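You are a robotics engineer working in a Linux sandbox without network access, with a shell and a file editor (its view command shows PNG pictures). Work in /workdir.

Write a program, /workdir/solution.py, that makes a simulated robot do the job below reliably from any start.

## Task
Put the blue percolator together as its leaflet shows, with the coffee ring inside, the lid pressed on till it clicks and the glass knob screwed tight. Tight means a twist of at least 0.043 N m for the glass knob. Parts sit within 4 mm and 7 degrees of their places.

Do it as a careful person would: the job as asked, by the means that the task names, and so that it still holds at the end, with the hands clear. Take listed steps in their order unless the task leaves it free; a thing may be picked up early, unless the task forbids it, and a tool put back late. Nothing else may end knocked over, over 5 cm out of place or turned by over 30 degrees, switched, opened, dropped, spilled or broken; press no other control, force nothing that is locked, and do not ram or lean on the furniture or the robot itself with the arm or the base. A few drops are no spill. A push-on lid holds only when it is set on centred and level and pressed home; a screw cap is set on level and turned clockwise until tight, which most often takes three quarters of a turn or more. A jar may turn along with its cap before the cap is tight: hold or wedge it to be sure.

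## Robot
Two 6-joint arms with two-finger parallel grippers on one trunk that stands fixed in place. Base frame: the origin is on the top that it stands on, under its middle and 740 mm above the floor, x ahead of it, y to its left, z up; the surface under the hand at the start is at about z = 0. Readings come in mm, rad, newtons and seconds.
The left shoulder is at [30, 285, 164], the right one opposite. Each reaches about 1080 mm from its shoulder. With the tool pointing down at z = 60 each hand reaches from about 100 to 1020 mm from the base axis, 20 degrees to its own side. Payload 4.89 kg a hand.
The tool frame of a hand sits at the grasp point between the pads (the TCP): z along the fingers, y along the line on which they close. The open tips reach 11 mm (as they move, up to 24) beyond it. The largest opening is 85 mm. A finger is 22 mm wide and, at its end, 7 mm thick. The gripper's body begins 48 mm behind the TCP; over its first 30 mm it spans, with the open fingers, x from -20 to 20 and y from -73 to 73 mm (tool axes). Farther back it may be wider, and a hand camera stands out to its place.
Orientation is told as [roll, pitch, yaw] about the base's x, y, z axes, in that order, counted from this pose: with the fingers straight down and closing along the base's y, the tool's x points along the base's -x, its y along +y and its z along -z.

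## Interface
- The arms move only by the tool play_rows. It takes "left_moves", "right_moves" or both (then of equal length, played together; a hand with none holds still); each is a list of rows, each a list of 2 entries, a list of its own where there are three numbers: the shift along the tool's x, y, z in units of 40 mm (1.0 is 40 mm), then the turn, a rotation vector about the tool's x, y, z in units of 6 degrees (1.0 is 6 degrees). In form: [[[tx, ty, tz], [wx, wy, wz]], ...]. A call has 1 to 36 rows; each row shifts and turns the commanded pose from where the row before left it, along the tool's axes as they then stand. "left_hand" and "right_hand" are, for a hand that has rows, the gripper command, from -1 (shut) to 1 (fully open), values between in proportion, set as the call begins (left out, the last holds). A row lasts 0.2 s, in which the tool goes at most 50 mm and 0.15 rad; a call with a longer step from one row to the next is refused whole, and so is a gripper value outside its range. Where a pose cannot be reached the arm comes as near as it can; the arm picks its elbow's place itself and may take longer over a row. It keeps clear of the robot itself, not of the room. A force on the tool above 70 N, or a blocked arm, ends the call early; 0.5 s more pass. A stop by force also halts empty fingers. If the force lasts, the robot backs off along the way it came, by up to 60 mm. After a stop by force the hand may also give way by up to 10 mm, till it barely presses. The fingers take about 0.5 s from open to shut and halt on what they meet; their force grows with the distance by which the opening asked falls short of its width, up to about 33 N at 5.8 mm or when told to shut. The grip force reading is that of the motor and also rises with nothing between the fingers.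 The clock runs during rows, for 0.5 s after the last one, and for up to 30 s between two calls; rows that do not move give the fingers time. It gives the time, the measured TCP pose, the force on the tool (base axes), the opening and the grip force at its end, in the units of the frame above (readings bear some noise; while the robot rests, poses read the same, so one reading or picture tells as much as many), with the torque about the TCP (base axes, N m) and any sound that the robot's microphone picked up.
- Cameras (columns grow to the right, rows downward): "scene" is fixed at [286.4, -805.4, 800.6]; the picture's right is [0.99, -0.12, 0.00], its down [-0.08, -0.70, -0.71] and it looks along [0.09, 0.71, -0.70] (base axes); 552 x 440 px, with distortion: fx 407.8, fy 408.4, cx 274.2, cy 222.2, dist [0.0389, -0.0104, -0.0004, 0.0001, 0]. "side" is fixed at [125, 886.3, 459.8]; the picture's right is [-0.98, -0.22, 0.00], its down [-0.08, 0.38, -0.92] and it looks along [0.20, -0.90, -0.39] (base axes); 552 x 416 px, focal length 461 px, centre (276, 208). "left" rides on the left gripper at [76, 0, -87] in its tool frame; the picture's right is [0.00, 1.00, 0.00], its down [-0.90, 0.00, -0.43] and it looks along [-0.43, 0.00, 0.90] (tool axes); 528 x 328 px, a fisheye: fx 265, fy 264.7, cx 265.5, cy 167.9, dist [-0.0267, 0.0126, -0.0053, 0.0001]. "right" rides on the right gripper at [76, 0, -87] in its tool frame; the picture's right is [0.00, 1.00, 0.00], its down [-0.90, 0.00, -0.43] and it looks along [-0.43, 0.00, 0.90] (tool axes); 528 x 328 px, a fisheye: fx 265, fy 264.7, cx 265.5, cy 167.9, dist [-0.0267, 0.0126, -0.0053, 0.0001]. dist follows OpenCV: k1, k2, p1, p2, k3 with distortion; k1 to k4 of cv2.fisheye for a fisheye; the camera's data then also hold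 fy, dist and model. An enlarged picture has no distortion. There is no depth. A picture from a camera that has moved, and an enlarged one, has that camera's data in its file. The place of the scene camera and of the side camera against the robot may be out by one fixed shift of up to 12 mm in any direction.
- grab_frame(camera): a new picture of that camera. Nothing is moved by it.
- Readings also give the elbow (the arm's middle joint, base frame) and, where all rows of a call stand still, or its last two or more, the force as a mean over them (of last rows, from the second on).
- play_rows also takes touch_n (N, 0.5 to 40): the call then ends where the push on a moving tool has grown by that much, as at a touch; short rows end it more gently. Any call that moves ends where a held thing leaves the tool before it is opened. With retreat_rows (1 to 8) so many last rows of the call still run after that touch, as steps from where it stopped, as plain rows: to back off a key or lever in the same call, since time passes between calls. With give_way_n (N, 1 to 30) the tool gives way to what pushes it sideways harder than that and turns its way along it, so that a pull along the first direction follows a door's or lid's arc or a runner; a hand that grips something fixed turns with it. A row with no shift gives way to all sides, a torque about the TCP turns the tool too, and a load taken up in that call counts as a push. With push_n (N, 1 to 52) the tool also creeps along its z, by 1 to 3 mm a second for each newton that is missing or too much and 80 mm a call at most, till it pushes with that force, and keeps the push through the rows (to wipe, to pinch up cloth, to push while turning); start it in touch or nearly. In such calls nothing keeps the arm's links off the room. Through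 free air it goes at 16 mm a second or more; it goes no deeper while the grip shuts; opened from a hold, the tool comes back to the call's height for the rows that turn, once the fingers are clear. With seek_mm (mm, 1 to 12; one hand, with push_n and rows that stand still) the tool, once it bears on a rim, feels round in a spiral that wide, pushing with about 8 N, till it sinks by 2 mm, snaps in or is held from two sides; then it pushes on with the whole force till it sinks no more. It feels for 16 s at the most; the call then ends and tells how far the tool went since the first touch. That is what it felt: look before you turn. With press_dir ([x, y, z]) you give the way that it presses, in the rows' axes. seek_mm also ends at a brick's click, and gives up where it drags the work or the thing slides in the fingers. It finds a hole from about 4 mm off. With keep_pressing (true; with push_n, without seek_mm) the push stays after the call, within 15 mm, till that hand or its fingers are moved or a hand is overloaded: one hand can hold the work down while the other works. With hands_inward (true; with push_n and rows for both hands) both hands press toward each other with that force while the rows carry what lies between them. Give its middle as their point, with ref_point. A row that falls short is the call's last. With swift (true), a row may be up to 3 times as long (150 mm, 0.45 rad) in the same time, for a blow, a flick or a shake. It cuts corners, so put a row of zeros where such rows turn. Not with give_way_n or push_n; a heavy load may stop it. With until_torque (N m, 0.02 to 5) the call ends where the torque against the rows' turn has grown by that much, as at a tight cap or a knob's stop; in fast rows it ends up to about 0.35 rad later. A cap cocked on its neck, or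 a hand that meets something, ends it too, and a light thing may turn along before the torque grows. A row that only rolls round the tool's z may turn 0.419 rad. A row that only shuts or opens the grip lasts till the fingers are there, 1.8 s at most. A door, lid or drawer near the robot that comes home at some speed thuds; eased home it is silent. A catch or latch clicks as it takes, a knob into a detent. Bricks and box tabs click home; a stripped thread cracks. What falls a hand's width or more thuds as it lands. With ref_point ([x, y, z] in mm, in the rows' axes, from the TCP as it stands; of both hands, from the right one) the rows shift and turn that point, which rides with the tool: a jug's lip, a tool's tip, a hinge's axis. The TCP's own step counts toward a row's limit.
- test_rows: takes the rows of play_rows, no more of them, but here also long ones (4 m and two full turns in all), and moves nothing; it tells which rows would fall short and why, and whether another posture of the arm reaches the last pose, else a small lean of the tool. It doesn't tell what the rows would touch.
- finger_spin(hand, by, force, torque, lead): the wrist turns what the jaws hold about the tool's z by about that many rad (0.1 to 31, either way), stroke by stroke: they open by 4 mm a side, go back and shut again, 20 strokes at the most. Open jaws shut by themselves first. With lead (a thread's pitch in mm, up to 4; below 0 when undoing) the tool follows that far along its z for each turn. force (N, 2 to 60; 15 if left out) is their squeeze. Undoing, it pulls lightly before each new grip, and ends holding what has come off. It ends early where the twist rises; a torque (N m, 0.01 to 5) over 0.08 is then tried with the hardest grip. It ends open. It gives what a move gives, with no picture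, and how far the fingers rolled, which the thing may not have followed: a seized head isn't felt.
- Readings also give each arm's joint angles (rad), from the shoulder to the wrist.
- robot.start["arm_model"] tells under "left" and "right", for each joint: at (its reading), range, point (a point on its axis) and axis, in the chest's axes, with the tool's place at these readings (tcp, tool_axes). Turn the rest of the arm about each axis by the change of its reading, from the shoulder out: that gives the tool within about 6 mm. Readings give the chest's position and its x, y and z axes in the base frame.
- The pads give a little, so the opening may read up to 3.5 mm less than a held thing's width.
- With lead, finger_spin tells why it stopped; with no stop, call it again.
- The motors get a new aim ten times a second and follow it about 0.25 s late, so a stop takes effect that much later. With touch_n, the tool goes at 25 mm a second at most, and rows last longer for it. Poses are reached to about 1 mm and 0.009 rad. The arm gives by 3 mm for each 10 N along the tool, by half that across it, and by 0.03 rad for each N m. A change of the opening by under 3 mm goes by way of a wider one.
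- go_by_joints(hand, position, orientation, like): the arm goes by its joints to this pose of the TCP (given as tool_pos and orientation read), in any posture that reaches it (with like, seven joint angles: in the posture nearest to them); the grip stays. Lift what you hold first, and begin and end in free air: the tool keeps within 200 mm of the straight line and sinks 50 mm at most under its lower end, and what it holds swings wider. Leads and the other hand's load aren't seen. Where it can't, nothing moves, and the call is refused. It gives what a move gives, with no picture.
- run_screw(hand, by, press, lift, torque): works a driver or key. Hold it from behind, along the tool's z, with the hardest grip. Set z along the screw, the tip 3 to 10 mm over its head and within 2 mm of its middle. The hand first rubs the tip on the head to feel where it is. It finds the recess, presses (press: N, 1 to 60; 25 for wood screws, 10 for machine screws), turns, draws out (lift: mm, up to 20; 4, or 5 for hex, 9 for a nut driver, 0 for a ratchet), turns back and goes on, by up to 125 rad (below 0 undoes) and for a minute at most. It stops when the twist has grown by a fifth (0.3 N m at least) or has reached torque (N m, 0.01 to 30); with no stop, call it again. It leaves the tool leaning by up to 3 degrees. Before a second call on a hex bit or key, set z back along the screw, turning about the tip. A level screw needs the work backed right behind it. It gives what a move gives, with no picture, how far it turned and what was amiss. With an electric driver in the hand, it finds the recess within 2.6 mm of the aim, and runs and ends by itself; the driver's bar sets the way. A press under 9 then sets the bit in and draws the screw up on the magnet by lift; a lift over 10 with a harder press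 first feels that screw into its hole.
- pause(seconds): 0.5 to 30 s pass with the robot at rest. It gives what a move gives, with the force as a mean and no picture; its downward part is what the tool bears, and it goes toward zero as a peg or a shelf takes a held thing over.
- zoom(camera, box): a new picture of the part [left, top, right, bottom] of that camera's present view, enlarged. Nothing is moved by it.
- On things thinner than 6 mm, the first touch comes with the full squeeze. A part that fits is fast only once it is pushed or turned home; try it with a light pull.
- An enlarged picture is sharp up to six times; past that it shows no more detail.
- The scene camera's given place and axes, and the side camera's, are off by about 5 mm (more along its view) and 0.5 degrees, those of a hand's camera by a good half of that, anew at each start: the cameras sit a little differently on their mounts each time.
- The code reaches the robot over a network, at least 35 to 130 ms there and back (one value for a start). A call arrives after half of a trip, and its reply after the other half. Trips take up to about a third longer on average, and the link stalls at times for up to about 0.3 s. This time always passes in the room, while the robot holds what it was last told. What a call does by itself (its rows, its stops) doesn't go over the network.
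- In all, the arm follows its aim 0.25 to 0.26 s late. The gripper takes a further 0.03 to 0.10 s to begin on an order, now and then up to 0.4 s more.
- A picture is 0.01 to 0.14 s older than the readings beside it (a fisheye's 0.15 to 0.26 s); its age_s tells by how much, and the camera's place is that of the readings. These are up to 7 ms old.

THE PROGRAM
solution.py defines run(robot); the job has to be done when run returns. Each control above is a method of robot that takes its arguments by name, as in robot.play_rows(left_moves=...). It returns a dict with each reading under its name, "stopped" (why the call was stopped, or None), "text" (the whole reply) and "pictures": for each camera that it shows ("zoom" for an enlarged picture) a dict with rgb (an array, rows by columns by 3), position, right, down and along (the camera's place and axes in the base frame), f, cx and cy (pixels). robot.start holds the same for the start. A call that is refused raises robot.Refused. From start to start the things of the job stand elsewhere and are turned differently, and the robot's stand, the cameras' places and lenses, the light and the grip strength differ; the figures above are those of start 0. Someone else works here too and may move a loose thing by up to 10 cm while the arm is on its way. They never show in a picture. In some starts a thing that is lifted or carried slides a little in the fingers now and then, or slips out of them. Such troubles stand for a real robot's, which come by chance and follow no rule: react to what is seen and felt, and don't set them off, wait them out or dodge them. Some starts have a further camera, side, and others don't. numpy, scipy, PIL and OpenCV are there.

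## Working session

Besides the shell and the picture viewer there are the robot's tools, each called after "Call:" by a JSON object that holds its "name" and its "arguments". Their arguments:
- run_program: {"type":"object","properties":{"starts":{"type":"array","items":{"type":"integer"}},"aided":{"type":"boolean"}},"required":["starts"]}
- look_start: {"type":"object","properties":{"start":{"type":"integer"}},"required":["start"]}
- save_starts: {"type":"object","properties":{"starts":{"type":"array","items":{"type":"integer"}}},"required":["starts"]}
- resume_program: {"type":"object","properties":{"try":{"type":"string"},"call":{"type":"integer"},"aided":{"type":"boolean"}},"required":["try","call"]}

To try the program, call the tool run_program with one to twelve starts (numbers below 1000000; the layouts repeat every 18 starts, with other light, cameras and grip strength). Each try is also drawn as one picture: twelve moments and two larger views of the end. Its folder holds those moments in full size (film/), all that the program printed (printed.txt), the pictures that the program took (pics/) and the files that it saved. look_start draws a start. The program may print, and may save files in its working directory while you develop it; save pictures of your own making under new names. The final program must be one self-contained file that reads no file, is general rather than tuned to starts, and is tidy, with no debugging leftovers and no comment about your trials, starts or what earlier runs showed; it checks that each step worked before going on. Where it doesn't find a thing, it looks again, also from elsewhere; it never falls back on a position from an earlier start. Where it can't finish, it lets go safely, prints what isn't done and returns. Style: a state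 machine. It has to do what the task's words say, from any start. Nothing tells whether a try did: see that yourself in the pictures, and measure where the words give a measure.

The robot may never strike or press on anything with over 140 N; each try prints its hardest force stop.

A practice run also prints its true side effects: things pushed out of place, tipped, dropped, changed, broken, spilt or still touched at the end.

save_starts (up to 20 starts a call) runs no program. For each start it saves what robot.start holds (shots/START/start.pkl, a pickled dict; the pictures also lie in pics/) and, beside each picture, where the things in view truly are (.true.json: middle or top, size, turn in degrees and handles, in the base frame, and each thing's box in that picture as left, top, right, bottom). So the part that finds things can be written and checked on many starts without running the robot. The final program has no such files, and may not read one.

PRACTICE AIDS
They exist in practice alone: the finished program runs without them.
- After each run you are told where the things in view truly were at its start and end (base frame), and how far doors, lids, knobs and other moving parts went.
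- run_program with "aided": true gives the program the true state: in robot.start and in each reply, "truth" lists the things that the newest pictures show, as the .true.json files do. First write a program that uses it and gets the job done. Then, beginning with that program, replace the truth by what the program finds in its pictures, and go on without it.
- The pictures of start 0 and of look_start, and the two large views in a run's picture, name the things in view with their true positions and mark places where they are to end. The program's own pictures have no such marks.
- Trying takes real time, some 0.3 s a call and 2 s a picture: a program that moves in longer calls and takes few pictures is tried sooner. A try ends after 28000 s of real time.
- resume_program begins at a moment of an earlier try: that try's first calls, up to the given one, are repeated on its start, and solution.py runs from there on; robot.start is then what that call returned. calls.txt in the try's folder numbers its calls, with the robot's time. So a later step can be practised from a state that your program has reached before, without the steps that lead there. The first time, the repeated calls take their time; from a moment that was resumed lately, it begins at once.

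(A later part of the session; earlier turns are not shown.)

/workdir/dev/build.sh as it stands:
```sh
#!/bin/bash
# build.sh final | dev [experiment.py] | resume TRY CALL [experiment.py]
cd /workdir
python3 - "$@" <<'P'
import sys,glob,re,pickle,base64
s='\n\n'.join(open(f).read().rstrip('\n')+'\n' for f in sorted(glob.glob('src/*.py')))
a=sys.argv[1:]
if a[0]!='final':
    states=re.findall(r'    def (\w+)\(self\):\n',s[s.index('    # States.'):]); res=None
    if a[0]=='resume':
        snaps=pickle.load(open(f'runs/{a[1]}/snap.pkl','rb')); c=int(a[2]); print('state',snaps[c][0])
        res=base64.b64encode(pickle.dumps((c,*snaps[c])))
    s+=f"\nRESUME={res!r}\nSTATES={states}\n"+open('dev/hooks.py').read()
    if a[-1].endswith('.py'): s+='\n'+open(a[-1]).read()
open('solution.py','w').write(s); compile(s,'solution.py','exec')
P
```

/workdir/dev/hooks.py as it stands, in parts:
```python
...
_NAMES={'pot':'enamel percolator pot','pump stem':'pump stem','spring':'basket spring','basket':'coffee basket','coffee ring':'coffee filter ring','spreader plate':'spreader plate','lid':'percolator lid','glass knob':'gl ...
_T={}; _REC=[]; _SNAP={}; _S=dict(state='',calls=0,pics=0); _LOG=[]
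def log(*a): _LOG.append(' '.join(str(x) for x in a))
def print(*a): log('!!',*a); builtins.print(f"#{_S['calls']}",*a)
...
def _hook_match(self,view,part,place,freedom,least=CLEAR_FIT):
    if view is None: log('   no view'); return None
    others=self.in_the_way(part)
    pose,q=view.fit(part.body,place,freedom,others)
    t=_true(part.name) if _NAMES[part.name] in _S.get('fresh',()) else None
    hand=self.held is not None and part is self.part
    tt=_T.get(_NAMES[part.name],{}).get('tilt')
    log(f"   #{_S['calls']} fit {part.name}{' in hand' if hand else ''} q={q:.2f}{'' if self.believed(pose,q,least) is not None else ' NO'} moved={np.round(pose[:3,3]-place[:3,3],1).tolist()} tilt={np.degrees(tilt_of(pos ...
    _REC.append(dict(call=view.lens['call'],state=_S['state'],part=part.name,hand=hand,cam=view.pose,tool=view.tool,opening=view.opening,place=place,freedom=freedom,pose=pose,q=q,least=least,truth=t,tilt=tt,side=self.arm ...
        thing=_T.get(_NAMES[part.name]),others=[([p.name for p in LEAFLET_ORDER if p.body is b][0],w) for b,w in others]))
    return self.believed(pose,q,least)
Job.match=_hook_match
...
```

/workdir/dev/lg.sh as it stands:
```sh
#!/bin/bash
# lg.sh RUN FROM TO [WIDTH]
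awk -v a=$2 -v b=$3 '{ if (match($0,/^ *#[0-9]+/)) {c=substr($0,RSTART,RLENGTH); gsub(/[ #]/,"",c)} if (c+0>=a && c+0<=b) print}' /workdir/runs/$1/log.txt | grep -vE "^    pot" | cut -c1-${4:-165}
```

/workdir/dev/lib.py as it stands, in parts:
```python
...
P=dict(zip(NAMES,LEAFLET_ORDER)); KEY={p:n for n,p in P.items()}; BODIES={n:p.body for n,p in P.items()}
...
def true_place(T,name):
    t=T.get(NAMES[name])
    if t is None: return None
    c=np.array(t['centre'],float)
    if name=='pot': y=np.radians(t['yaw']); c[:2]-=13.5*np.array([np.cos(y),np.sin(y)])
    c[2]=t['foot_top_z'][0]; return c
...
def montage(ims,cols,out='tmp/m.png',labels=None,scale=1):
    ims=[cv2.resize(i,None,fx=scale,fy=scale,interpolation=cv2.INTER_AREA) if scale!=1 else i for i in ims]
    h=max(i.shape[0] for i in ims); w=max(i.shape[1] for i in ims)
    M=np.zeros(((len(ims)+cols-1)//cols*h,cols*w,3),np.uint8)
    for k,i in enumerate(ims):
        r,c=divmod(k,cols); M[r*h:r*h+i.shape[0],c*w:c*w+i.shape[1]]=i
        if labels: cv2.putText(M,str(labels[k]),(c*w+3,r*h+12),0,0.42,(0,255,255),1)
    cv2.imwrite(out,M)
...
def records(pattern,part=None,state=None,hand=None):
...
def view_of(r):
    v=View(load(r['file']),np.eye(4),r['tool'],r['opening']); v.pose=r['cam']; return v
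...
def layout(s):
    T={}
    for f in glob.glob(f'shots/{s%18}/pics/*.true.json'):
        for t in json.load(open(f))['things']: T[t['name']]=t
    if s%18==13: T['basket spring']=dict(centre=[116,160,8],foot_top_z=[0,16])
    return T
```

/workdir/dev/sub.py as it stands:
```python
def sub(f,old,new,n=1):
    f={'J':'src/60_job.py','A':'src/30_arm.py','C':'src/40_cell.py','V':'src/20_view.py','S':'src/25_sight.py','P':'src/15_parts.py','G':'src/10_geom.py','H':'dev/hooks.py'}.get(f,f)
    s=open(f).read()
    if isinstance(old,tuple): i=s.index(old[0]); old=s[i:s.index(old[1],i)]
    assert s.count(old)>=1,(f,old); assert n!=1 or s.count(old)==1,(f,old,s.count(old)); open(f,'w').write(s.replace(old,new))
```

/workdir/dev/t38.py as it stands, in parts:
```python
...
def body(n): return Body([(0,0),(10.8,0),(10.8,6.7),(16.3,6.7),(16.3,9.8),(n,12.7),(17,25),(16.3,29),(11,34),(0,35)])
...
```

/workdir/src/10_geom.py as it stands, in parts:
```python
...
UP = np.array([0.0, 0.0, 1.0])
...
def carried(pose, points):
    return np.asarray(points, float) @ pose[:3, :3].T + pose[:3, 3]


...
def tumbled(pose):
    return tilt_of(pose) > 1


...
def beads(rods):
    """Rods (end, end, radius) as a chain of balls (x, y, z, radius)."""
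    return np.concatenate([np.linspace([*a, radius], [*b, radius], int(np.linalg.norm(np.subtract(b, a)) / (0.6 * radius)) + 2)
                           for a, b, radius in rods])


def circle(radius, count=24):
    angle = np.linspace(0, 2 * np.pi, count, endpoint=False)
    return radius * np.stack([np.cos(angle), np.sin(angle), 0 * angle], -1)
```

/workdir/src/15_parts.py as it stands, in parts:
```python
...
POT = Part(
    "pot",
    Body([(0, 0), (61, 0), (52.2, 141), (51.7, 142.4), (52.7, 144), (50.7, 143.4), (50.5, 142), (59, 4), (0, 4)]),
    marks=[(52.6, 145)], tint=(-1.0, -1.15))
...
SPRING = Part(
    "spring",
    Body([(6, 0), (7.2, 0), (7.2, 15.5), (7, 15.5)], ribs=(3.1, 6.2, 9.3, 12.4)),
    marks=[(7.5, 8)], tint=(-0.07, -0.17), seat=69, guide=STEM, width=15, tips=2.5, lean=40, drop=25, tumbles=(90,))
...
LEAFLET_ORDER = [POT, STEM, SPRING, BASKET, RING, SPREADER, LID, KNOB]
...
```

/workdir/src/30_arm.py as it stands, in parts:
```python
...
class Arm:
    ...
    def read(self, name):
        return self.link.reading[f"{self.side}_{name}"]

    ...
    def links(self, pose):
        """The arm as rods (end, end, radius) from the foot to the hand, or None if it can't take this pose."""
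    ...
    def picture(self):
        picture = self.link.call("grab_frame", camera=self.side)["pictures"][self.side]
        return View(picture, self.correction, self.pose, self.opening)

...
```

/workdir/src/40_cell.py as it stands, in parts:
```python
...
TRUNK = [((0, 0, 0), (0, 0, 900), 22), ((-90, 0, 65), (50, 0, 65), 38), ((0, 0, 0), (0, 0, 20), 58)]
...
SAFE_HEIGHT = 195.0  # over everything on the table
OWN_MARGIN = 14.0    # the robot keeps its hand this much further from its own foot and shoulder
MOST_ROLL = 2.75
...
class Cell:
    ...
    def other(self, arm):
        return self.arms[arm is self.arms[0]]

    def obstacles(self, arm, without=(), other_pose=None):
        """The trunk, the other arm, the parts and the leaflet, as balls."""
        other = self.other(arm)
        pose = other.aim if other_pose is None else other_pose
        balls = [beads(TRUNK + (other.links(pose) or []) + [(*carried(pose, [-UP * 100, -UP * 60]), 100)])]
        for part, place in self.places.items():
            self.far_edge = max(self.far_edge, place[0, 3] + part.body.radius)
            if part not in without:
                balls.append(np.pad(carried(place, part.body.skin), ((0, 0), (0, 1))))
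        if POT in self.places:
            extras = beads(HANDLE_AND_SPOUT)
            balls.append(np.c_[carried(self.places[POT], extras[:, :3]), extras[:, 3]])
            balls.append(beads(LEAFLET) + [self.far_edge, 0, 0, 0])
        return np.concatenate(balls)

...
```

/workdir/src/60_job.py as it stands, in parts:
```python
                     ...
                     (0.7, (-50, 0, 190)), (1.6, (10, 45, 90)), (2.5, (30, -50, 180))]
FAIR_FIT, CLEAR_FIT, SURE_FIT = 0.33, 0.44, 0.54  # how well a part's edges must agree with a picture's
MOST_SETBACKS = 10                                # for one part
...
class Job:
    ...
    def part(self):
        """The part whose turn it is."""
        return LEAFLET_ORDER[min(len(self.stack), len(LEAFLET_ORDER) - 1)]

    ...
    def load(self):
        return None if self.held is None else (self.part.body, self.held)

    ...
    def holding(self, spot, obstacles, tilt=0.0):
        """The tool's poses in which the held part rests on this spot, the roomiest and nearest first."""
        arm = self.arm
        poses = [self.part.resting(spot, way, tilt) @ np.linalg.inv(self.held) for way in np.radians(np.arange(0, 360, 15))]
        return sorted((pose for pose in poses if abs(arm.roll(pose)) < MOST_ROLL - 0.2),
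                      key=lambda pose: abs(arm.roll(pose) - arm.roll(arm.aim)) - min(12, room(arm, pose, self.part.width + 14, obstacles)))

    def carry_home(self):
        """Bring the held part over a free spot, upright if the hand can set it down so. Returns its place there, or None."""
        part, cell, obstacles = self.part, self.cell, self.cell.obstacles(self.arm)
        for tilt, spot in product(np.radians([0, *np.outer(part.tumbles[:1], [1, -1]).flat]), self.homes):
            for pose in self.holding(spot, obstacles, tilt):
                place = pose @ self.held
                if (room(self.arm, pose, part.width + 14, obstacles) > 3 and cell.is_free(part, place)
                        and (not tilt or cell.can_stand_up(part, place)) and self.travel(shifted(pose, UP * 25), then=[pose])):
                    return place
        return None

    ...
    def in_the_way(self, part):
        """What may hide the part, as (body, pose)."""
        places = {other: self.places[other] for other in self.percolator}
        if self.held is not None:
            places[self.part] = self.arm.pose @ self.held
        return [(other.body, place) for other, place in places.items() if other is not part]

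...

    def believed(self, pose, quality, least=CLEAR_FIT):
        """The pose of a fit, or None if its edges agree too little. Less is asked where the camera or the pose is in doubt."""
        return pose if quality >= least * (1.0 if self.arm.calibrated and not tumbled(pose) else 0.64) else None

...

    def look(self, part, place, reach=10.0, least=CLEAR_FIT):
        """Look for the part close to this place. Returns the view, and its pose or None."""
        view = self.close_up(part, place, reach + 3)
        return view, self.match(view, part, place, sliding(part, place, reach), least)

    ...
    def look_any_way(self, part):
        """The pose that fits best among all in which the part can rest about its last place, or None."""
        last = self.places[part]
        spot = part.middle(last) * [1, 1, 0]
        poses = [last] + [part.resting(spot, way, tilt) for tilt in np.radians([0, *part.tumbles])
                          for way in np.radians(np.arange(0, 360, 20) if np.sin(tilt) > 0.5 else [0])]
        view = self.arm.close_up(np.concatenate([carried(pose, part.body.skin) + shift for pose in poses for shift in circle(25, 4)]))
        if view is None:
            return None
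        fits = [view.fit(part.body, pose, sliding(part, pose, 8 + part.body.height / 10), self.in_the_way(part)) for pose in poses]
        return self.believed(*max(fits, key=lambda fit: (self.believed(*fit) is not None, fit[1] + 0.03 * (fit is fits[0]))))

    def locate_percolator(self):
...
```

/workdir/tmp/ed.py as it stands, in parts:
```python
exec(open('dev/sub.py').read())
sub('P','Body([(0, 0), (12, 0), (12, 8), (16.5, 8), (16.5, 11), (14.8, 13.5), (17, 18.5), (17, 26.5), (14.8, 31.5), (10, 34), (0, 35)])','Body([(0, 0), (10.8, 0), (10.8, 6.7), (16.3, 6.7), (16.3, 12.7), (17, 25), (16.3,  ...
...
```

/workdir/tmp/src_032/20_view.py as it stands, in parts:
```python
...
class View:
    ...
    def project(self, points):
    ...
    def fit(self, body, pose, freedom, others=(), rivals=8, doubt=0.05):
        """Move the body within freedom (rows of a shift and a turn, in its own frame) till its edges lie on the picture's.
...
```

```bash
cd /workdir && cat dev/lib.py; cat dev/t32.py
```

```text
import sys,os,json,pickle,glob,time
import numpy as np,cv2
os.chdir('/workdir')
for f in sorted(glob.glob('src/[0-5]*.py')): exec(compile(open(f).read(),f,'exec'))
NAMES={'pot':'enamel percolator pot','stem':'pump stem','spring':'basket spring','basket':'coffee basket','ring':'coffee filter ring','spreader':'spreader plate','lid':'percolator lid','knob':'glass knob'}
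P=dict(zip(NAMES,LEAFLET_ORDER)); KEY={p:n for n,p in P.items()}; BODIES={n:p.body for n,p in P.items()}
def load(path):
    d=json.load(open(path[:-4]+'.json'))
    d={k:(np.array(v) if isinstance(v,list) else v) for k,v in d.items()}
    d['rgb']=cv2.imread(path)[:,:,::-1].copy(); return d
def true_place(T,name):
    t=T.get(NAMES[name])
    if t is None: return None
    c=np.array(t['centre'],float)
    if name=='pot': y=np.radians(t['yaw']); c[:2]-=13.5*np.array([np.cos(y),np.sin(y)])
    c[2]=t['foot_top_z'][0]; return c
def overlay(view,body,pose,scale=1,col=(0,255,0),im=None):
    if im is None: im=cv2.resize(np.ascontiguousarray(view.lens['rgb'][:,:,::-1]),None,fx=scale,fy=scale,interpolation=cv2.INTER_CUBIC)
    eye=carried(np.linalg.inv(pose),view.pose[:3,3]); p,w=body.edges(eye)
    for u,v in view.project(carried(pose,p)):
        cv2.circle(im,(int(((u+.5)*scale-.5)*16),int(((v+.5)*scale-.5)*16)),14,col,-1,cv2.LINE_AA,4)
    return im
def montage(ims,cols,out='tmp/m.png',labels=None,scale=1):
    ims=[cv2.resize(i,None,fx=scale,fy=scale,interpolation=cv2.INTER_AREA) if scale!=1 else i for i in ims]
    h=max(i.shape[0] for i in ims); w=max(i.shape[1] for i in ims)
    M=np.zeros(((len(ims)+cols-1)//cols*h,cols*w,3),np.uint8)
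    for k,i in enumerate(ims):
        r,c=divmod(k,cols); M[r*h:r*h+i.shape[0],c*w:c*w+i.shape[1]]=i
        if labels: cv2.putText(M,str(labels[k]),(c*w+3,r*h+12),0,0.42,(0,255,255),1)
    cv2.imwrite(out,M)
BYNAME={p.name:p for p in LEAFLET_ORDER}
def pictures(d):
    calls=[int(l.split()[0]) for l in open(d+'/calls.txt') if l.split()[-1] in ('zoom','grab_frame')]
    fs=sorted([f for f in glob.glob(d+'/pics/*.png') if '/000_' not in f],key=lambda f:int(os.path.basename(f).split('_')[0]))
    return dict(zip(calls,fs))
def records(pattern,part=None,state=None,hand=None):
    out=[]
    for f in sorted(glob.glob(f'runs/{pattern}/rec.pkl')):
        d=os.path.dirname(f); files=pictures(d)
        for r in pickle.load(open(f,'rb')):
            if part and r['part']!=P[part].name: continue
            if state and r['state'] not in state: continue
            if hand is not None and r['hand']!=hand: continue
            r['run']=d[5:]; r["file"]=files.get(r["call"]); out.append(r)
    return out
def view_of(r):
    v=View(load(r['file']),np.eye(4),r['tool'],r['opening']); v.pose=r['cam']; return v
def others_of(r): return [(BYNAME[n].body,w) for n,w in r['others']]
def show(r,pose=None,body=None,gamma=0.8):
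    v=view_of(r); body=body or BYNAME[r['part']].body; pose=r['pose'] if pose is None else pose
    im=((np.ascontiguousarray(v.lens['rgb'][:,:,::-1])/255.)**gamma*255).astype(np.uint8)
    p,a=v.edges(body,pose,others_of(r))
    if len(p):
      for u,w in v.project(carried(pose,p)): cv2.circle(im,(int(u*16),int(w*16)),14,(0,255,0),-1,cv2.LINE_AA,4)
    return im
MOUNT=None
def survey_views(d,first=0,count=6):
    """the wide pictures of a try, as Views"""
    global MOUNT
    if MOUNT is None:
        class R: start=pickle.load(open('shots/0/start.pkl','rb'))
        MOUNT=Arm(Link(R),'left').mount
    fs=[f for c,f in sorted(pictures(d).items()) if 'zoom' not in f][first:first+count]
    out=[]
    for f in fs:
        p=load(f); out.append(View(p,np.eye(4),camera_pose(p)@np.linalg.inv(MOUNT),85.0))
    return out
def layout(s):
    T={}
    for f in glob.glob(f'shots/{s%18}/pics/*.true.json'):
        for t in json.load(open(f))['things']: T[t['name']]=t
    if s%18==13: T['basket spring']=dict(centre=[116,160,8],foot_top_z=[0,16])
    return T
from lib import *
def any_fit(r,part,spot=None):
    v=view_of(r); last=r['place']; spot=part.middle(last)*[1,1,0] if spot is None else spot
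    poses=[part.resting(spot,way,tilt) for tilt in np.radians([0,*part.tumbles]) for way in np.radians(np.arange(0,360,20) if np.sin(tilt)>.5 else [0])]
    return [v.fit(part.body,p,sliding(part,p,8+part.body.height/10),others_of(r)) for p in poses]
src=open('src/60_job.py').read(); exec(src[:src.index('class Setback')])
if __name__=='__main__':
    ims=[];lab=[]
    want={'033_start54':(88,209,214,439),'033_start56':(95,162,272,375),'033_start62':(139,222,227,354)}
    for r in records('033_*',state=['any']):
        if r['call'] in want[r['run']]:
            part=BYNAME[r['part']]; f=any_fit(r,part,np.array([*r['thing']['centre'][:2],0])); p,q=max(f,key=lambda x:x[1])
            im=show(r,p); ims.append(cv2.resize(im,None,fx=380/im.shape[1],fy=380/im.shape[1])); lab.append(f"{r['run'][-2:]} {r['call']} q{q:.2f} t{np.degrees(tilt_of(p)):.0f} w{np.degrees(yaw_of(p)):.0f}")
    montage(ims,4,labels=lab)
```

```bash
cd /workdir && cat > dev/t40.py <<'P'
from lib import *
ims=[];lab=[]
rs=[r for r in records('036_*',part='knob') if r['thing'] and r['thing']['tilt']>170 and r['state'] in('any','approach')]
rs+=[r for r in records('036_*',part='knob') if r['thing'] and r['thing']['tilt']<5 and r['state'] in('any',)][:4]
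for r in rs:
    v=view_of(r); c=np.array(r['thing']['centre'],float); px=v.project(c+circle(30)); lo=np.maximum(px.min(0),0).astype(int); hi=px.max(0).astype(int)
    im=np.ascontiguousarray(v.lens['rgb'][lo[1]:hi[1],lo[0]:hi[0],::-1]); ims.append(cv2.resize(im,None,fx=300/im.shape[1],fy=300/im.shape[1],interpolation=cv2.INTER_CUBIC)); lab.append(f"{r['run'][-2:]} {r['call']} {r['state']} t{r['thing']['tilt']}")
montage(ims,4,labels=lab)
P
python3 dev/t40.py
```

```text
(no output)
```

View /workdir/tmp/m.png

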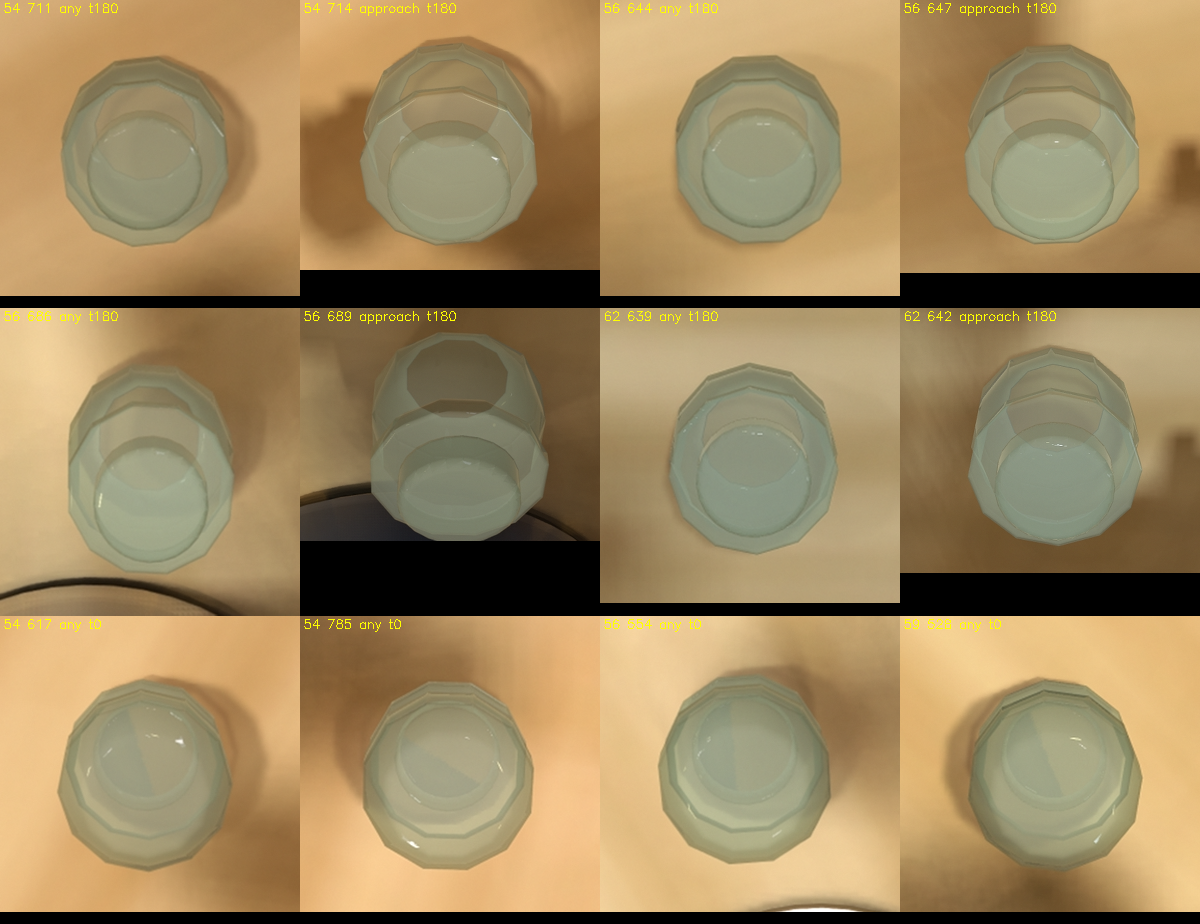

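```bash
cd /workdir && python3 - <<'P'
import re,glob,ast
for f in sorted(glob.glob('runs/03[46]_*/log.txt')):
    for l in open(f):
        m=re.search(r'#(\d+) any (.*?) (\{.*?\}) -> .* true (\[.*?\]) (\d+)',l)
        if not m: continue
        d=ast.literal_eval(m[3]); t=int(m[5]); name=m[2]
        if name=='glass knob' and '034' in f: continue
        sc={k:v/(0.64 if k>60 else 1) for k,v in d.items()}
        b=max(sc,key=sc.get); rest=max([v for k,v in sc.items() if k!=b],default=0)
        tt=0 if name=='spring' and t>170 else t
        ok=abs(b-tt)<15
        if not ok or rest/sc[b]>0.7 or sc[b]<0.46: print(f[5:16],m[1],name,d,'true',t,'OK' if ok else 'WRONG',round(rest/sc[b],2))
P
```

```text
034_start54 161 pump stem {0: 0.05, 103: 0.29} true 103 OK 0.11
034_start54 183 pump stem {0: 0.01, 103: 0.07} true 0 WRONG 0.09
034_start54 186 pump stem {0: 0.05, 103: 0.1} true 0 WRONG 0.32
034_start54 403 spring {90: 0.01, 0: 0} true 90 OK 0.0
034_start54 406 spring {0: 0.06, 90: 0.04} true 90 OK 0.96
034_start54 479 spring {0: 0.59, 90: 0.18} true 90 WRONG 0.48
034_start59 130 pump stem {0: 0.01, 103: 0.2} true 103 OK 0.03
036_start54 181 pump stem {0: 0.03, 103: 0.13} true 0 WRONG 0.15
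036_start54 184 pump stem {0: 0.01, 103: 0.08} true 0 WRONG 0.08
036_start54 425 spring {0: 0.68, 90: 0.2} true 90 WRONG 0.46
036_start54 617 glass knob {0: 0.68, 88: 0.25, 130: 0.23, 180: 0.34} true 0 OK 0.78
036_start54 711 glass knob {0: 0.57, 88: 0.25, 130: 0.24, 180: 0.49} true 180 OK 0.74
036_start54 785 glass knob {0: 0.75, 88: 0.25, 130: 0.22, 180: 0.36} true 0 OK 0.75
036_start56 251 spring {0: 0.69, 90: 0.18} true 90 WRONG 0.41
036_start56 554 glass knob {0: 0.73, 88: 0.25, 130: 0.21, 180: 0.33} true 0 OK 0.71
036_start59 326 spring {0: 0.6, 90: 0.2} true 90 WRONG 0.52
036_start59 335 spring {0: 0.01, 90: 0.02} true 180 WRONG 0.32
036_start59 528 glass knob {0: 0.68, 88: 0.29, 130: 0.23, 180: 0.34} true 0 OK 0.78
036_start59 619 glass knob {0: 0.72, 88: 0.28, 130: 0.24, 180: 0.37} true 0 OK 0.8
036_start59 691 glass knob {0: 0.71, 88: 0.29, 130: 0.28, 180: 0.33} true 0 OK 0.73
036_start62 545 glass knob {0: 0.64, 88: 0.25, 130: 0.21, 180: 0.3} true 0 OK 0.73
036_start62 639 glass knob {0: 0.6, 88: 0.24, 130: 0.24, 180: 0.46} true 180 OK 0.83
```

```bash
cd /workdir && python3 - <<'P'
exec(open('dev/sub.py').read())
sub('J',('    def believed(self','    def look(self'),'''    def credit(self, pose, quality):
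        """What a fit is worth. Its edges need agree less where the camera is in doubt or the part has tumbled."""
        return quality / (1.0 if self.arm.calibrated and not tumbled(pose) else 0.64)

    def match(self, view, part, place, freedom, least=CLEAR_FIT):
        """The part's pose near this place in the view, or None if the view doesn't show it there."""
        if view is None:
            return None
        pose, quality = view.fit(part.body, place, freedom, self.in_the_way(part))
        return pose if self.credit(pose, quality) >= least else None

''')
sub('J','''        return self.believed(*max(fits, key=lambda fit: (self.believed(*fit) is not None, fit[1] + 0.03 * (fit is fits[0]))))
''','''        best = max(fits, key=lambda fit: self.credit(*fit) + 0.04 * (fit is fits[0]))
        return best[0] if self.credit(*best) >= CLEAR_FIT else None
''')
sub('H',"'' if self.believed(pose,q,least) is not None else ' NO'","'' if self.credit(pose,q)>=least else ' NO'")
sub('H',"return self.believed(pose,q,least)","return pose if self.credit(pose,q)>=least else None")
sub('C','''        balls = [beads(TRUNK + (other.links(pose) or []) + [(*carried(pose, [-UP * 100, -UP * 60]), 100)])]
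''','''        limbs = [(a, b, radius + OWN_MARGIN) for a, b, radius in other.links(pose) or []]
        balls = [beads(TRUNK + limbs + [(*carried(pose, [-UP * 100, -UP * 60]), 100)])]
''')
sub('C',"# the robot keeps its hand this much further from its own foot and shoulder","# the robot keeps this much further from its own limbs")
P
dev/build.sh dev; time python3 dev/t5.py 2>&1 | tail -30
```

```text
0 stem l g30 r387 | spri l g30 r260 | bask l g30 r562 | ring l g30 r401 | spre l g30 r529 | lid r g30 r293 | knob l g11 r675 5
1 stem l g22 r192 | spri l g30 r316 | bask l g30 r435 | ring l L10 g24 r239 | spre l g7 r669 | lid r g30 r374 | knob r g30 r442 6
2 stem l g26 r196 | spri l g30 r277 | bask l g30 r340 | ring l g30 r420 | spre r L10 g30 r244 | lid r g30 r273 | knob r g24 r499 6
3 stem l g30 r419 | spri l L-10 g10 r341 | bask l g30 r439 | ring r g30 r636 | spre r g30 r378 | lid r L10 g25 r259 | knob r g27 r414 9
4 stem r g30 r572 | spri l g30 r374 | bask l g26 r225 | ring l g30 r443 | spre r L10 g22 r247 | lid r g30 r302 | knob r g18 r407 7
5 stem l g30 r347 | spri l g25 r445 | bask l g30 r415 | ring l L10 g30 r280 | spre l g26 r563 | lid l g30 r682 | knob l g30 r573 5
6 stem l g30 r363 | spri l g23 r259 | bask l g30 r486 | ring l g30 r328 | spre l g30 r343 | lid r g30 r431 | knob r g30 r529 5
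7 stem l g30 r317 | spri l g13 r490 | bask r g22 r669 | ring r g30 r548 | spre l g29 r668 | lid r L20 g22 r243 | knob r L10 g28 r235 8
8 stem r g30 r598 | spri l g23 r415 | bask l g30 r459 | ring l L10 g30 r278 | spre r L10 g30 r276 | lid r g30 r374 | knob r g30 r281 6
9 stem l g30 r414 | spri l L-10 g30 r237 | bask l g30 r514 | ring l g30 r348 | spre r g30 r253 | lid r g30 r298 | knob r L30 g15 r252 6
10 stem r g30 r436 | spri r g30 r467 | bask r g30 r634 | ring l g23 r281 | spre r L20 g26 r239 | lid r g30 r451 | knob r g30 r353 5
11 stem l g30 r280 | spri l L10 g30 r275 | bask l g30 r449 | ring l g30 r327 | spre l g30 r422 | lid r g22 r236 | knob r L20 g25 r248 5
12 stem r g30 r592 | spri l g27 r455 | bask l g28 r438 | ring l g30 r252 | spre l g30 r437 | lid r g30 r346 | knob r L40 g14 r279 N8 6
13 stem r g22 r421 | spri r g30 r583 | bask l g30 r357 | ring l L10 g30 r239 | spre l g30 r474 | lid r g30 r369 | knob r g30 r267 5
14 stem l g30 r437 | spri l g30 r291 | bask r g30 r625 | ring l g30 r456 | spre l g30 r612 | lid r g30 r302 | knob r L10 g29 r260 6
15 stem l g30 r297 | spri l L10 g22 r268 | bask l g30 r271 | ring l g30 r355 | spre l g18 r550 | lid r L20 g17 r237 | knob r g30 r286 6
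16 stem r g30 r550 | spri l L10 g26 r255 | bask l g30 r436 | ring l g27 r519 | spre r L10 g29 r247 | lid r g30 r403 | knob r g30 r247 7
17 stem l g30 r364 | spri l g30 r284 | bask l L10 g21 r218 | ring l g28 r366 | spre r L20 g22 r271 | lid r g30 r321 | knob r g22 r375 7
real	1m51.466s
user	1m50.441s
sys	0m0.368s
```

```bash
cd /workdir && sed -i '1s/.*/_todo=[SPRING,SPRING,KNOB,KNOB]/' dev/e_tip.py && dev/build.sh dev dev/e_tip.py
```

```text
(no output)
```

Call:
{"name": "run_program", "arguments": {"starts": [56,58,60,64], "aided": true}}

```text
start 56: the program ran to its end; ended at 1012 s after 479 calls; force stops 0; side effects: none; picture: runs/038_start56/film.png
truly, at the start (base frame, mm): enamel percolator pot middle [271.0, -50.0, 73.0], turned 162.0 degrees; pump stem middle [247.0, 361.0, 80.0], turned -48.0 degrees; basket spring middle [201.0, 181.0, 8.0], turned -125.0 degrees; coffee basket middle [387.0, 326.0, 23.0], turned 77.0 degrees; coffee filter ring middle [382.0, 151.0, 13.0], turned 12.0 degrees; spreader plate middle [228.0, -311.0, 9.0], turned 111.0 degrees; percolator lid middle [323.0, -491.0, 18.0], turned 167.0 degrees; glass knob middle [431.0, -86.0, 18.0], turned -20.0 degrees; percolator leaflet middle [630.0, 30.0, 133.0], turned -94.0 degrees
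truly, at the end (base frame, mm): 
#50 spring, approach: it isn't where it was
#89 spring tipped [258. 157.   0.] -> [270.0, 157.0, 7.0] tilt 90 
#114 spring, find: it has tumbled
#148   holds spring true tilt 179 after 2 setbacks
#155 spring tipped [231. 140.   0.] -> [221.0, 162.0, 7.0] tilt 90 
#180 spring, find: it has tumbled
#200 spring, put_back: it still lies on its side
#239   holds spring true tilt 180 after 3 setbacks
#265 glass knob tipped [ 407. -252.    0.] -> [431.0, -86.0, 18.0] tilt 0 STALE
#307 glass knob, find: it has tumbled
#328 flipped [431.0, -86.0, 18.0] 0
#353 glass knob, find: it has tumbled
#373 glass knob, put_back: it still lies on its side
#407   holds glass knob true tilt 0 after 4 setbacks
#414 glass knob tipped [ 374. -105.    0.] -> [431.0, -86.0, 18.0] tilt 0 STALE
#439 glass knob, find: it has tumbled
#474   holds glass knob true tilt 0 after 2 setbacks
sounds thud thud calls 479 pics 97 real 1322

start 58: the program ran to its end; ended at 878 s after 411 calls; force stops 0; side effects: none; picture: runs/038_start58/film.png
truly, at the start (base frame, mm): enamel percolator pot middle [169.0, -66.0, 73.0], turned -13.0 degrees; pump stem middle [224.0, 128.0, 80.0], turned -48.0 degrees; basket spring middle [394.0, 254.0, 8.0], turned -121.0 degrees; coffee basket middle [252.0, 303.0, 23.0], turned 28.0 degrees; coffee filter ring middle [343.0, 80.0, 13.0], turned -128.0 degrees; spreader plate middle [199.0, -273.0, 9.0], turned -6.0 degrees; percolator lid middle [336.0, -298.0, 18.0], turned -79.0 degrees; glass knob middle [320.0, -107.0, 18.0], turned 57.0 degrees; percolator leaflet middle [599.0, -25.0, 133.0], turned -90.0 degrees
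truly, at the end (base frame, mm): 
#63 spring tipped [243.  18.   0.] -> [394.0, 254.0, 8.0] tilt 0 
#92 spring, approach: it isn't where it was
#139   holds spring true tilt 3 after 2 setbacks
#146 spring tipped [ 339. -201.    0.] -> [350.0, -180.0, 8.0] tilt 180 
#185   holds spring true tilt 179 after 1 setbacks
#210 glass knob tipped [397. 206.   0.] -> [320.0, -107.0, 18.0] tilt 0 STALE
#235 glass knob, find: it has tumbled
#255 flipped [320.0, -107.0, 18.0] 0
#280 glass knob, find: it has tumbled
#303 glass knob, put_back: it still lies on its side
#340   holds glass knob true tilt 0 after 4 setbacks
#347 glass knob tipped [ 325. -117.    0.] -> [320.0, -107.0, 18.0] tilt 0 STALE
#372 glass knob, find: it has tumbled
#406   holds glass knob true tilt 0 after 2 setbacks
sounds thud thud calls 411 pics 88 real 1134

start 60: the program ran to its end; ended at 1100 s after 517 calls; force stops 0; side effects: none; picture: runs/038_start60/film.png
truly, at the start (base frame, mm): enamel percolator pot middle [200.0, -130.0, 73.0], turned 6.0 degrees; pump stem middle [323.0, 170.0, 80.0], turned -87.0 degrees; basket spring middle [195.0, 199.0, 8.0], turned 25.0 degrees; coffee basket middle [450.0, 130.0, 23.0], turned -162.0 degrees; coffee filter ring middle [356.0, 279.0, 13.0], turned -170.0 degrees; spreader plate middle [179.0, 98.0, 9.0], turned 65.0 degrees; percolator lid middle [455.0, -248.0, 18.0], turned -53.0 degrees; glass knob middle [325.0, 38.0, 18.0], turned -65.0 degrees; percolator leaflet middle [649.0, 75.0, 133.0], turned -90.0 degrees
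truly, at the end (base frame, mm): enamel percolator pot middle [200.0, -130.0, 73.0], turned 6.0 degrees; pump stem middle [323.0, 170.0, 80.0], turned -87.0 degrees; basket spring middle [407.0, -41.0, 8.0], turned 10.0 degrees; coffee basket middle [450.0, 130.0, 23.0], turned -162.0 degrees; coffee filter ring middle [356.0, 279.0, 13.0], turned -170.0 degrees; spreader plate middle [179.0, 98.0, 9.0], turned 65.0 degrees; percolator lid middle [455.0, -248.0, 18.0], turned -53.0 degrees; glass knob middle [291.0, -262.0, 18.0], turned -62.0 degrees; red knob middle [355.0, 860.0, 14.0], turned -40.0 degrees; red knob middle [270.0, 860.0, 14.0], turned -155.0 degrees; burner cap middle [440.0, 860.0, 8.0], turned -90.0 degrees; small grate middle [440.0, 990.0, 21.0], turned -88.0 degrees; small grate middle [270.0, 990.0, 21.0], turned -92.0 degrees
#67 spring tipped [ 347. -160.    0.] -> [354.0, -153.0, 7.0] tilt 90 
#93 spring, find: it has tumbled
#113 spring, put_back: it still lies on its side
#173   holds spring true tilt 180 after 3 setbacks
#181 spring tipped [426.  25.   0.] -> [425.0, 19.0, 7.0] tilt 90 
#206 spring, find: it has tumbled
#215 spring, approach: it isn't where it was
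#251 spring, find: it has tumbled
#288   holds spring true tilt 179 after 4 setbacks
#315 glass knob tipped [ 348. -249.    0.] -> [349.0, -260.0, 17.0] tilt 88 
#340 glass knob, find: it has tumbled
#360 flipped [349.0, -263.0, 18.0] 180
#385 glass knob, find: it has tumbled
#413 glass knob, put_back: it still lies on its side
#446   holds glass knob true tilt 0 after 4 setbacks
#453 glass knob tipped [ 288. -271.    0.] -> [292.0, -260.0, 17.0] tilt 88 
#478 glass knob, find: it has tumbled
#512   holds glass knob true tilt 0 after 2 setbacks
sounds  calls 517 pics 104 real 1428

start 64: the program ran to its end; ended at 918 s after 440 calls; force stops 0; side effects: none; picture: runs/038_start64/film.png
truly, at the start (base frame, mm): enamel percolator pot middle [369.0, 135.0, 73.0], turned -77.0 degrees; pump stem middle [371.0, -115.0, 80.0], turned -110.0 degrees; basket spring middle [322.0, -33.0, 8.0], turned -169.0 degrees; coffee basket middle [153.0, 207.0, 23.0], turned -55.0 degrees; coffee filter ring middle [313.0, 298.0, 13.0], turned 99.0 degrees; spreader plate middle [220.0, -431.0, 9.0], turned 7.0 degrees; percolator lid middle [480.0, -256.0, 18.0], turned 93.0 degrees; glass knob middle [262.0, -130.0, 18.0], turned 86.0 degrees; percolator leaflet middle [605.0, 50.0, 133.0], turned -99.0 degrees
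truly, at the end (base frame, mm): enamel percolator pot middle [369.0, 135.0, 73.0], turned -77.0 degrees; pump stem middle [371.0, -114.0, 80.0], turned -109.0 degrees; basket spring middle [211.0, -229.0, 7.0], turned 90.0 degrees; coffee basket middle [153.0, 207.0, 23.0], turned -55.0 degrees; coffee filter ring middle [313.0, 298.0, 13.0], turned 99.0 degrees; spreader plate middle [220.0, -431.0, 9.0], turned 7.0 degrees; percolator lid middle [480.0, -256.0, 18.0], turned 93.0 degrees; glass knob middle [337.0, -231.0, 18.0], turned 115.0 degrees; small grate middle [440.0, 890.0, 21.0], turned -88.0 degrees; small grate middle [270.0, 890.0, 21.0], turned -92.0 degrees; red knob middle [355.0, 760.0, 14.0], turned -40.0 degrees; burner cap middle [440.0, 760.0, 8.0], turned -90.0 degrees; red knob middle [270.0, 760.0, 14.0], turned -155.0 degrees; percolator leaflet middle [620.0, 47.0, 133.0], turned -96.0 degrees
#75 spring tipped [ 224. -218.    0.] -> [214.0, -219.0, 7.0] tilt 90 
#117 spring, find: it has tumbled
#122 spring, find: it has tumbled
#150 spring, put_back: it still lies on its side
#173 spring, grasp: the arm fell short
#199 spring, put_back: it still lies on its side
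#223 spring, grasp: the arm fell short
#246 spring, put_back: it still lies on its side
#269 spring, put_back: it still lies on its side
#290 spring, put_back: it still lies on its side
#322 spring, put_back: it still lies on its side
#322 GIVE UP spring it still lies on its side [213.0, -228.0, 7.0] 90
#343 glass knob, carry: stopped in row 28 (right hand): the arm was blocked (hand on something outside); the commanded pose is now the measured one
#345   holds glass knob true tilt 60 after 1 setbacks
#352 glass knob tipped [ 371. -159.    0.] -> [341.0, -226.0, 17.0] tilt 88 
#377 glass knob, find: it has tumbled
#397 glass knob, put_back: it still lies on its side
#435   holds glass knob true tilt 0 after 3 setbacks
sounds  calls 440 pics 67 real 1182
```

```bash
cd /workdir && cat > dev/t41.py <<'P'
from lib import *
for s in range(18):
    T=layout(s); L=T['percolator leaflet']
    far=max(true_place(T,n)[0]+p.body.radius for n,p in P.items())
    mid=max([true_place(T,n)[0]+p.body.radius for n,p in P.items() if abs(true_place(T,n)[1])<220])
    print(s,L['centre'],L['yaw'],L['size'],'far',round(far),'mid',round(mid),'model centre at z133',round(far+95+0.73*133-60*np.hypot(1,.73)))
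P
python3 dev/t41.py; dev/lg.sh 038_start64 115 225 | cut -c1-200
```

```text
0 [633.0, 45.0, 133.0] -92.0 [420.0, 193.0, 265.0] far 485 mid 485 model centre at z133 603
1 [640.0, 120.0, 133.0] -93.0 [420.0, 193.0, 265.0] far 537 mid 442 model centre at z133 655
2 [630.0, 30.0, 133.0] -94.0 [420.0, 193.0, 265.0] far 448 mid 448 model centre at z133 566
3 [640.0, -18.0, 133.0] -89.0 [420.0, 193.0, 265.0] far 514 mid 465 model centre at z133 632
4 [599.0, -25.0, 133.0] -90.0 [420.0, 193.0, 265.0] far 401 mid 374 model centre at z133 519
5 [599.0, 25.0, 133.0] -90.0 [420.0, 193.0, 265.0] far 480 mid 480 model centre at z133 598
6 [649.0, 75.0, 133.0] -90.0 [420.0, 193.0, 265.0] far 508 mid 494 model centre at z133 626
7 [534.0, -101.0, 133.0] -87.0 [420.0, 193.0, 265.0] far 354 mid 354 model centre at z133 471
8 [648.0, -11.0, 133.0] -90.0 [420.0, 193.0, 265.0] far 478 mid 454 model centre at z133 596
9 [584.0, -97.0, 133.0] -92.0 [420.0, 193.0, 265.0] far 464 mid 464 model centre at z133 582
10 [605.0, 50.0, 133.0] -99.0 [420.0, 193.0, 265.0] far 534 mid 427 model centre at z133 651
11 [643.0, 182.0, 133.0] -89.0 [420.0, 193.0, 265.0] far 509 mid 446 model centre at z133 627
12 [649.0, -25.0, 133.0] -90.0 [420.0, 193.0, 265.0] far 459 mid 459 model centre at z133 577
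13 [599.0, 25.0, 133.0] -90.0 [420.0, 193.0, 265.0] far 481 mid 481 model centre at z133 599
14 [653.0, -85.0, 133.0] -90.0 [420.0, 193.0, 265.0] far 539 mid 469 model centre at z133 657
15 [577.0, 49.0, 133.0] -90.0 [420.0, 193.0, 265.0] far 421 mid 367 model centre at z133 539
16 [599.0, -25.0, 133.0] -90.0 [420.0, 193.0, 265.0] far 512 mid 472 model centre at z133 630
17 [579.0, 88.0, 133.0] -92.0 [420.0, 193.0, 265.0] far 380 mid 373 model centre at z133 497
#116 t=202 find spring
   #117 any spring {0: 0.21, 90: 0.36} -> ([214.3, -221.2, 7.2], 90, 2) true [214.0, -219.0, 7.0] 90 84.0
!! spring, find: it has tumbled
#117 t=202 recover spring
#119 t=210 choose spring
    right lean 50 roll -0.2
#121 t=214 find spring
   #122 any spring {90: 0.37, 0: 0.24} -> ([212.2, -220.8, 7.2], 90, 174) true [214.0, -219.0, 7.0] 90 84.0
!! spring, find: it has tumbled
#122 t=214 recover spring
#124 t=222 choose spring
   test_rows: left hand would fall short: row 10, 11, 12, 13, 14 (row 10: the arm would meet the other arm; short by 37.0 mm and 0.0 r
   test_rows: left hand would fall short: row 10, 11, 12, 13, 14 (row 10: the arm would meet the other arm; short by 36.0 mm and 0.0 r
   test_rows: left hand would fall short: row 10, 11, 12, 13, 14 (row 10: the arm would meet the other arm; short by 38.0 mm and 0.0 r
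   test_rows: left hand would fall short: row 11, 12, 13, 14, 15 (row 11: the arm would meet the other arm; short by 37.0 mm and 0.0 r
   test_rows: right hand would fall short: row 14 (row 14: the arm would meet the robot's body; short by 4.0 mm and 0.0 rad; no clear 
   test_rows: right hand would fall short: row 14 (row 14: the arm would meet the robot's body; short by 6.0 mm and 0.0 rad; no clear 
    right lean 25 roll -0.3
#134 t=238 find spring
   #135 any spring {90: 0.43, 0: 0.23} -> ([212.8, -221.1, 7.2], 90, 174) true [214.0, -219.0, 7.0] 90 84.0
#135 t=238 approach spring
   #137 p=[215.0, -221.0, 56.5] F=[1.0, 0.4, -0.7] Tz=0.0 w=39.7 None 
   #138 fit spring q=0.35 moved=[1.5, 0.1, 0.0] tilt=90.0 err=[8.0, -2.9, 10.2] true tilt 90
#141 t=256 grasp spring
   #142 p=[218.6, -221.6, 27.9] F=[0.2, 0.1, 0.1] Tz=0.04 w=39.7 None 
#145 t=262 put_back spring
   #148 p=[218.4, -220.9, 27.4] F=[0.1, -0.4, -0.4] Tz=0.03 w=14.2 row 7 (right hand): TOUCH 
!! spring, put_back: it still lies on its side
#150 t=276 recover spring
#152 t=279 choose spring
   test_rows: left hand would fall short: row 9, 10, 11, 12, 13, 14 (row 9: the arm would meet the other arm; short by 22.0 mm and 0.0
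   test_rows: left hand would fall short: row 9, 10, 11, 12, 13, 14 (row 9: the arm would meet the other arm; short by 26.0 mm and 0.0
    right lean 0 roll -0.4
#158 t=293 find spring
   #159 any spring {90: 0.34, 0: 0.28} -> ([213.4, -222.9, 7.2], 90, 5) true [213.0, -221.0, 7.0] 90 90.0
#159 t=293 approach spring
   #161 p=[210.4, -225.5, 54.8] F=[-0.9, -0.7, 0.0] Tz=0.01 w=39.1 None 
   #162 fit spring q=0.50 moved=[-0.5, 0.4, 0.0] tilt=90.0 err=[7.6, -0.8, 10.2] true tilt 90
#165 t=311 grasp spring
   #166 p=[211.0, -221.6, 29.4] F=[0.0, -0.4, -0.8] Tz=0.02 w=39.1 None 
!! spring, grasp: the arm fell short
#173 t=319 recover spring
#175 t=325 choose spring
   test_rows: left hand would fall short: row 9, 10, 11, 12, 13, 14 (row 9: the arm would meet the other arm; short by 27.0 mm and 0.0
   test_rows: left hand would fall short: row 9, 10, 11, 12, 13, 14 (row 9: the arm would meet the other arm; short by 30.0 mm and 0.0
   test_rows: right hand would fall short: row 14 (row 14: the arm would meet the robot's body; short by 6.0 mm and 0.0 rad; no clear 
    right lean 25 roll -0.2
#182 t=340 find spring
   #183 any spring {90: 0.44, 0: 0.2} -> ([212.8, -223.2, 7.2], 90, -2) true [213.0, -221.0, 7.0] 90 90.0
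#183 t=340 approach spring
   #185 p=[215.8, -222.3, 54.9] F=[0.1, 1.2, -0.5] Tz=0.04 w=39.2 None 
   #186 fit spring q=0.35 moved=[1.3, 0.5, 0.0] tilt=90.0 err=[8.9, -1.9, 10.2] true tilt 90
#190 t=359 grasp spring
   #191 p=[217.7, -222.7, 28.7] F=[0.2, -0.5, 1.2] Tz=0.0 w=39.2 None 
#194 t=364 put_back spring
   #197 p=[217.0, -222.7, 27.4] F=[-0.4, 0.0, 0.4] Tz=-0.01 w=14.7 row 8 (right hand): TOUCH 
!! spring, put_back: it still lies on its side
#199 t=379 recover spring
#201 t=382 choose spring
   test_rows: left hand would fall short: row 9, 10, 11, 12, 13, 14 (row 9: the arm would meet the other arm; short by 27.0 mm and 0.0
   test_rows: left hand would fall short: row 9, 10, 11, 12, 13, 14 (row 9: the arm would meet the other arm; short by 31.0 mm and 0.0
    right lean 0 roll -0.3
#207 t=397 find spring
   #208 any spring {90: 0.34, 0: 0.28} -> ([212.8, -224.2, 7.2], 90, 5) true [213.0, -223.0, 7.0] 90 91.0
#208 t=397 approach spring
   #210 p=[212.3, -222.2, 53.2] F=[0.1, -0.3, -0.5] Tz=0.01 w=38.6 None 
   #211 p=[212.3, -222.2, 53.2] F=[-0.4, 0.4, 0.0] Tz=0.03 w=38.6 None 
   #212 fit spring q=0.52 moved=[-0.6, 0.4, 0.0] tilt=90.0 err=[7.0, -0.0, 10.2] true tilt 90
#215 t=415 grasp spring
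   #216 p=[209.6, -224.3, 31.7] F=[-0.5, 0.4, 0.0] Tz=-0.02 w=38.6 None 
!! spring, grasp: the arm fell short
#223 t=423 recover spring
#225 t=429 choose spring
    right lean 25 roll -0.2
```

```bash
cd /workdir && python3 - <<'P'
exec(open('dev/sub.py').read())
sub('J','''        for tilt, spot in product(np.radians([0, *np.outer(part.tumbles[:1], [1, -1]).flat]), self.homes):
            for pose in self.holding(spot, obstacles, tilt):
''','''        spots = [*self.homes, *SPARE_SPOTS]
        untried = [spot for spot in spots if sum(np.linalg.norm(spot - home) < 30 for home in self.homes) < 2]
        lying = [(spot, side * tilt) for spot in untried for tilt in np.radians(part.tumbles[:1]) for side in (1, -1)]
        for spot, tilt in [(spot, 0.0) for spot in spots] + lying:
            for pose in self.holding(spot, obstacles, tilt):
''')
sub('J','''FAIR_FIT, CLEAR_FIT, SURE_FIT =''','''SPARE_SPOTS = np.array([(320.0, y, 0.0) for y in (200, -200, 100, -100, 300, -300, 0)])
FAIR_FIT, CLEAR_FIT, SURE_FIT =''')
P
dev/build.sh resume 038_start64 115 dev/e_tip2.py 2>&1 | tail -1; python3 - <<'P'
import pickle
s=pickle.load(open('/workdir/runs/038_start64/snap.pkl','rb')); print([(k,v[0]) for k,v in s.items() if 70<k<160])
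P
```

```text
KeyError: 115
[(75, 'survey'), (95, 'calibrate'), (114, 'choose'), (116, 'find'), (117, 'recover'), (119, 'choose'), (121, 'find'), (122, 'recover'), (124, 'choose'), (134, 'find'), (135, 'approach'), (141, 'grasp'), (145, 'put_back'), (150, 'recover'), (152, 'choose'), (158, 'find'), (159, 'approach')]
```

```bash
cd /workdir && cat > dev/e_x.py <<'P'
def before(j,state):
    LEAFLET_ORDER[:]=[POT,SPRING]
    if state=='carry':
        j.arm.picture(); print('holds',_T[_NAMES['spring']]['tilt'],len(j.setbacks)); return 'end'
P
dev/build.sh resume 038_start64 134 dev/e_x.py
```

```text
state find
```

Call:
{"name": "resume_program", "arguments": {"try": "038_start64", "call": 134, "aided": true}}

```text
start 64: the program ran to its end; ended at 428 s after 85 calls; force stops 0; side effects: perc spring is still touched; picture: runs/039_start64/film.png
truly, at the start (base frame, mm): enamel percolator pot middle [369.0, 135.0, 73.0], turned -77.0 degrees; pump stem middle [371.0, -115.0, 80.0], turned -110.0 degrees; basket spring middle [322.0, -33.0, 8.0], turned -169.0 degrees; coffee basket middle [153.0, 207.0, 23.0], turned -55.0 degrees; coffee filter ring middle [313.0, 298.0, 13.0], turned 99.0 degrees; spreader plate middle [220.0, -431.0, 9.0], turned 7.0 degrees; percolator lid middle [480.0, -256.0, 18.0], turned 93.0 degrees; glass knob middle [262.0, -130.0, 18.0], turned 86.0 degrees; percolator leaflet middle [605.0, 50.0, 133.0], turned -99.0 degrees
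truly, at the end (base frame, mm): enamel percolator pot middle [369.0, 135.0, 73.0], turned -77.0 degrees; pump stem middle [371.0, -115.0, 80.0], turned -110.0 degrees; basket spring middle [328.0, -30.0, 33.0], turned -81.0 degrees; coffee basket middle [153.0, 207.0, 23.0], turned -55.0 degrees; coffee filter ring middle [313.0, 298.0, 13.0], turned 99.0 degrees; spreader plate middle [220.0, -431.0, 9.0], turned 7.0 degrees; percolator lid middle [480.0, -256.0, 18.0], turned 93.0 degrees; glass knob middle [262.0, -130.0, 18.0], turned 86.0 degrees; percolator leaflet middle [605.0, 50.0, 133.0], turned -99.0 degrees; small grate middle [440.0, 890.0, 21.0], turned -88.0 degrees; small grate middle [270.0, 890.0, 21.0], turned -92.0 degrees; red knob middle [355.0, 760.0, 14.0], turned -40.0 degrees; burner cap middle [440.0, 760.0, 8.0], turned -90.0 degrees; red knob middle [270.0, 760.0, 14.0], turned -155.0 degrees
#150 spring, put_back: it still lies on its side
#172 spring, put_back: it still lies on its side
#219 holds 0 5
sounds  calls 219 pics 9 real 265
```

```bash
cd /workdir && dev/build.sh dev
```

```text
(no output)
```

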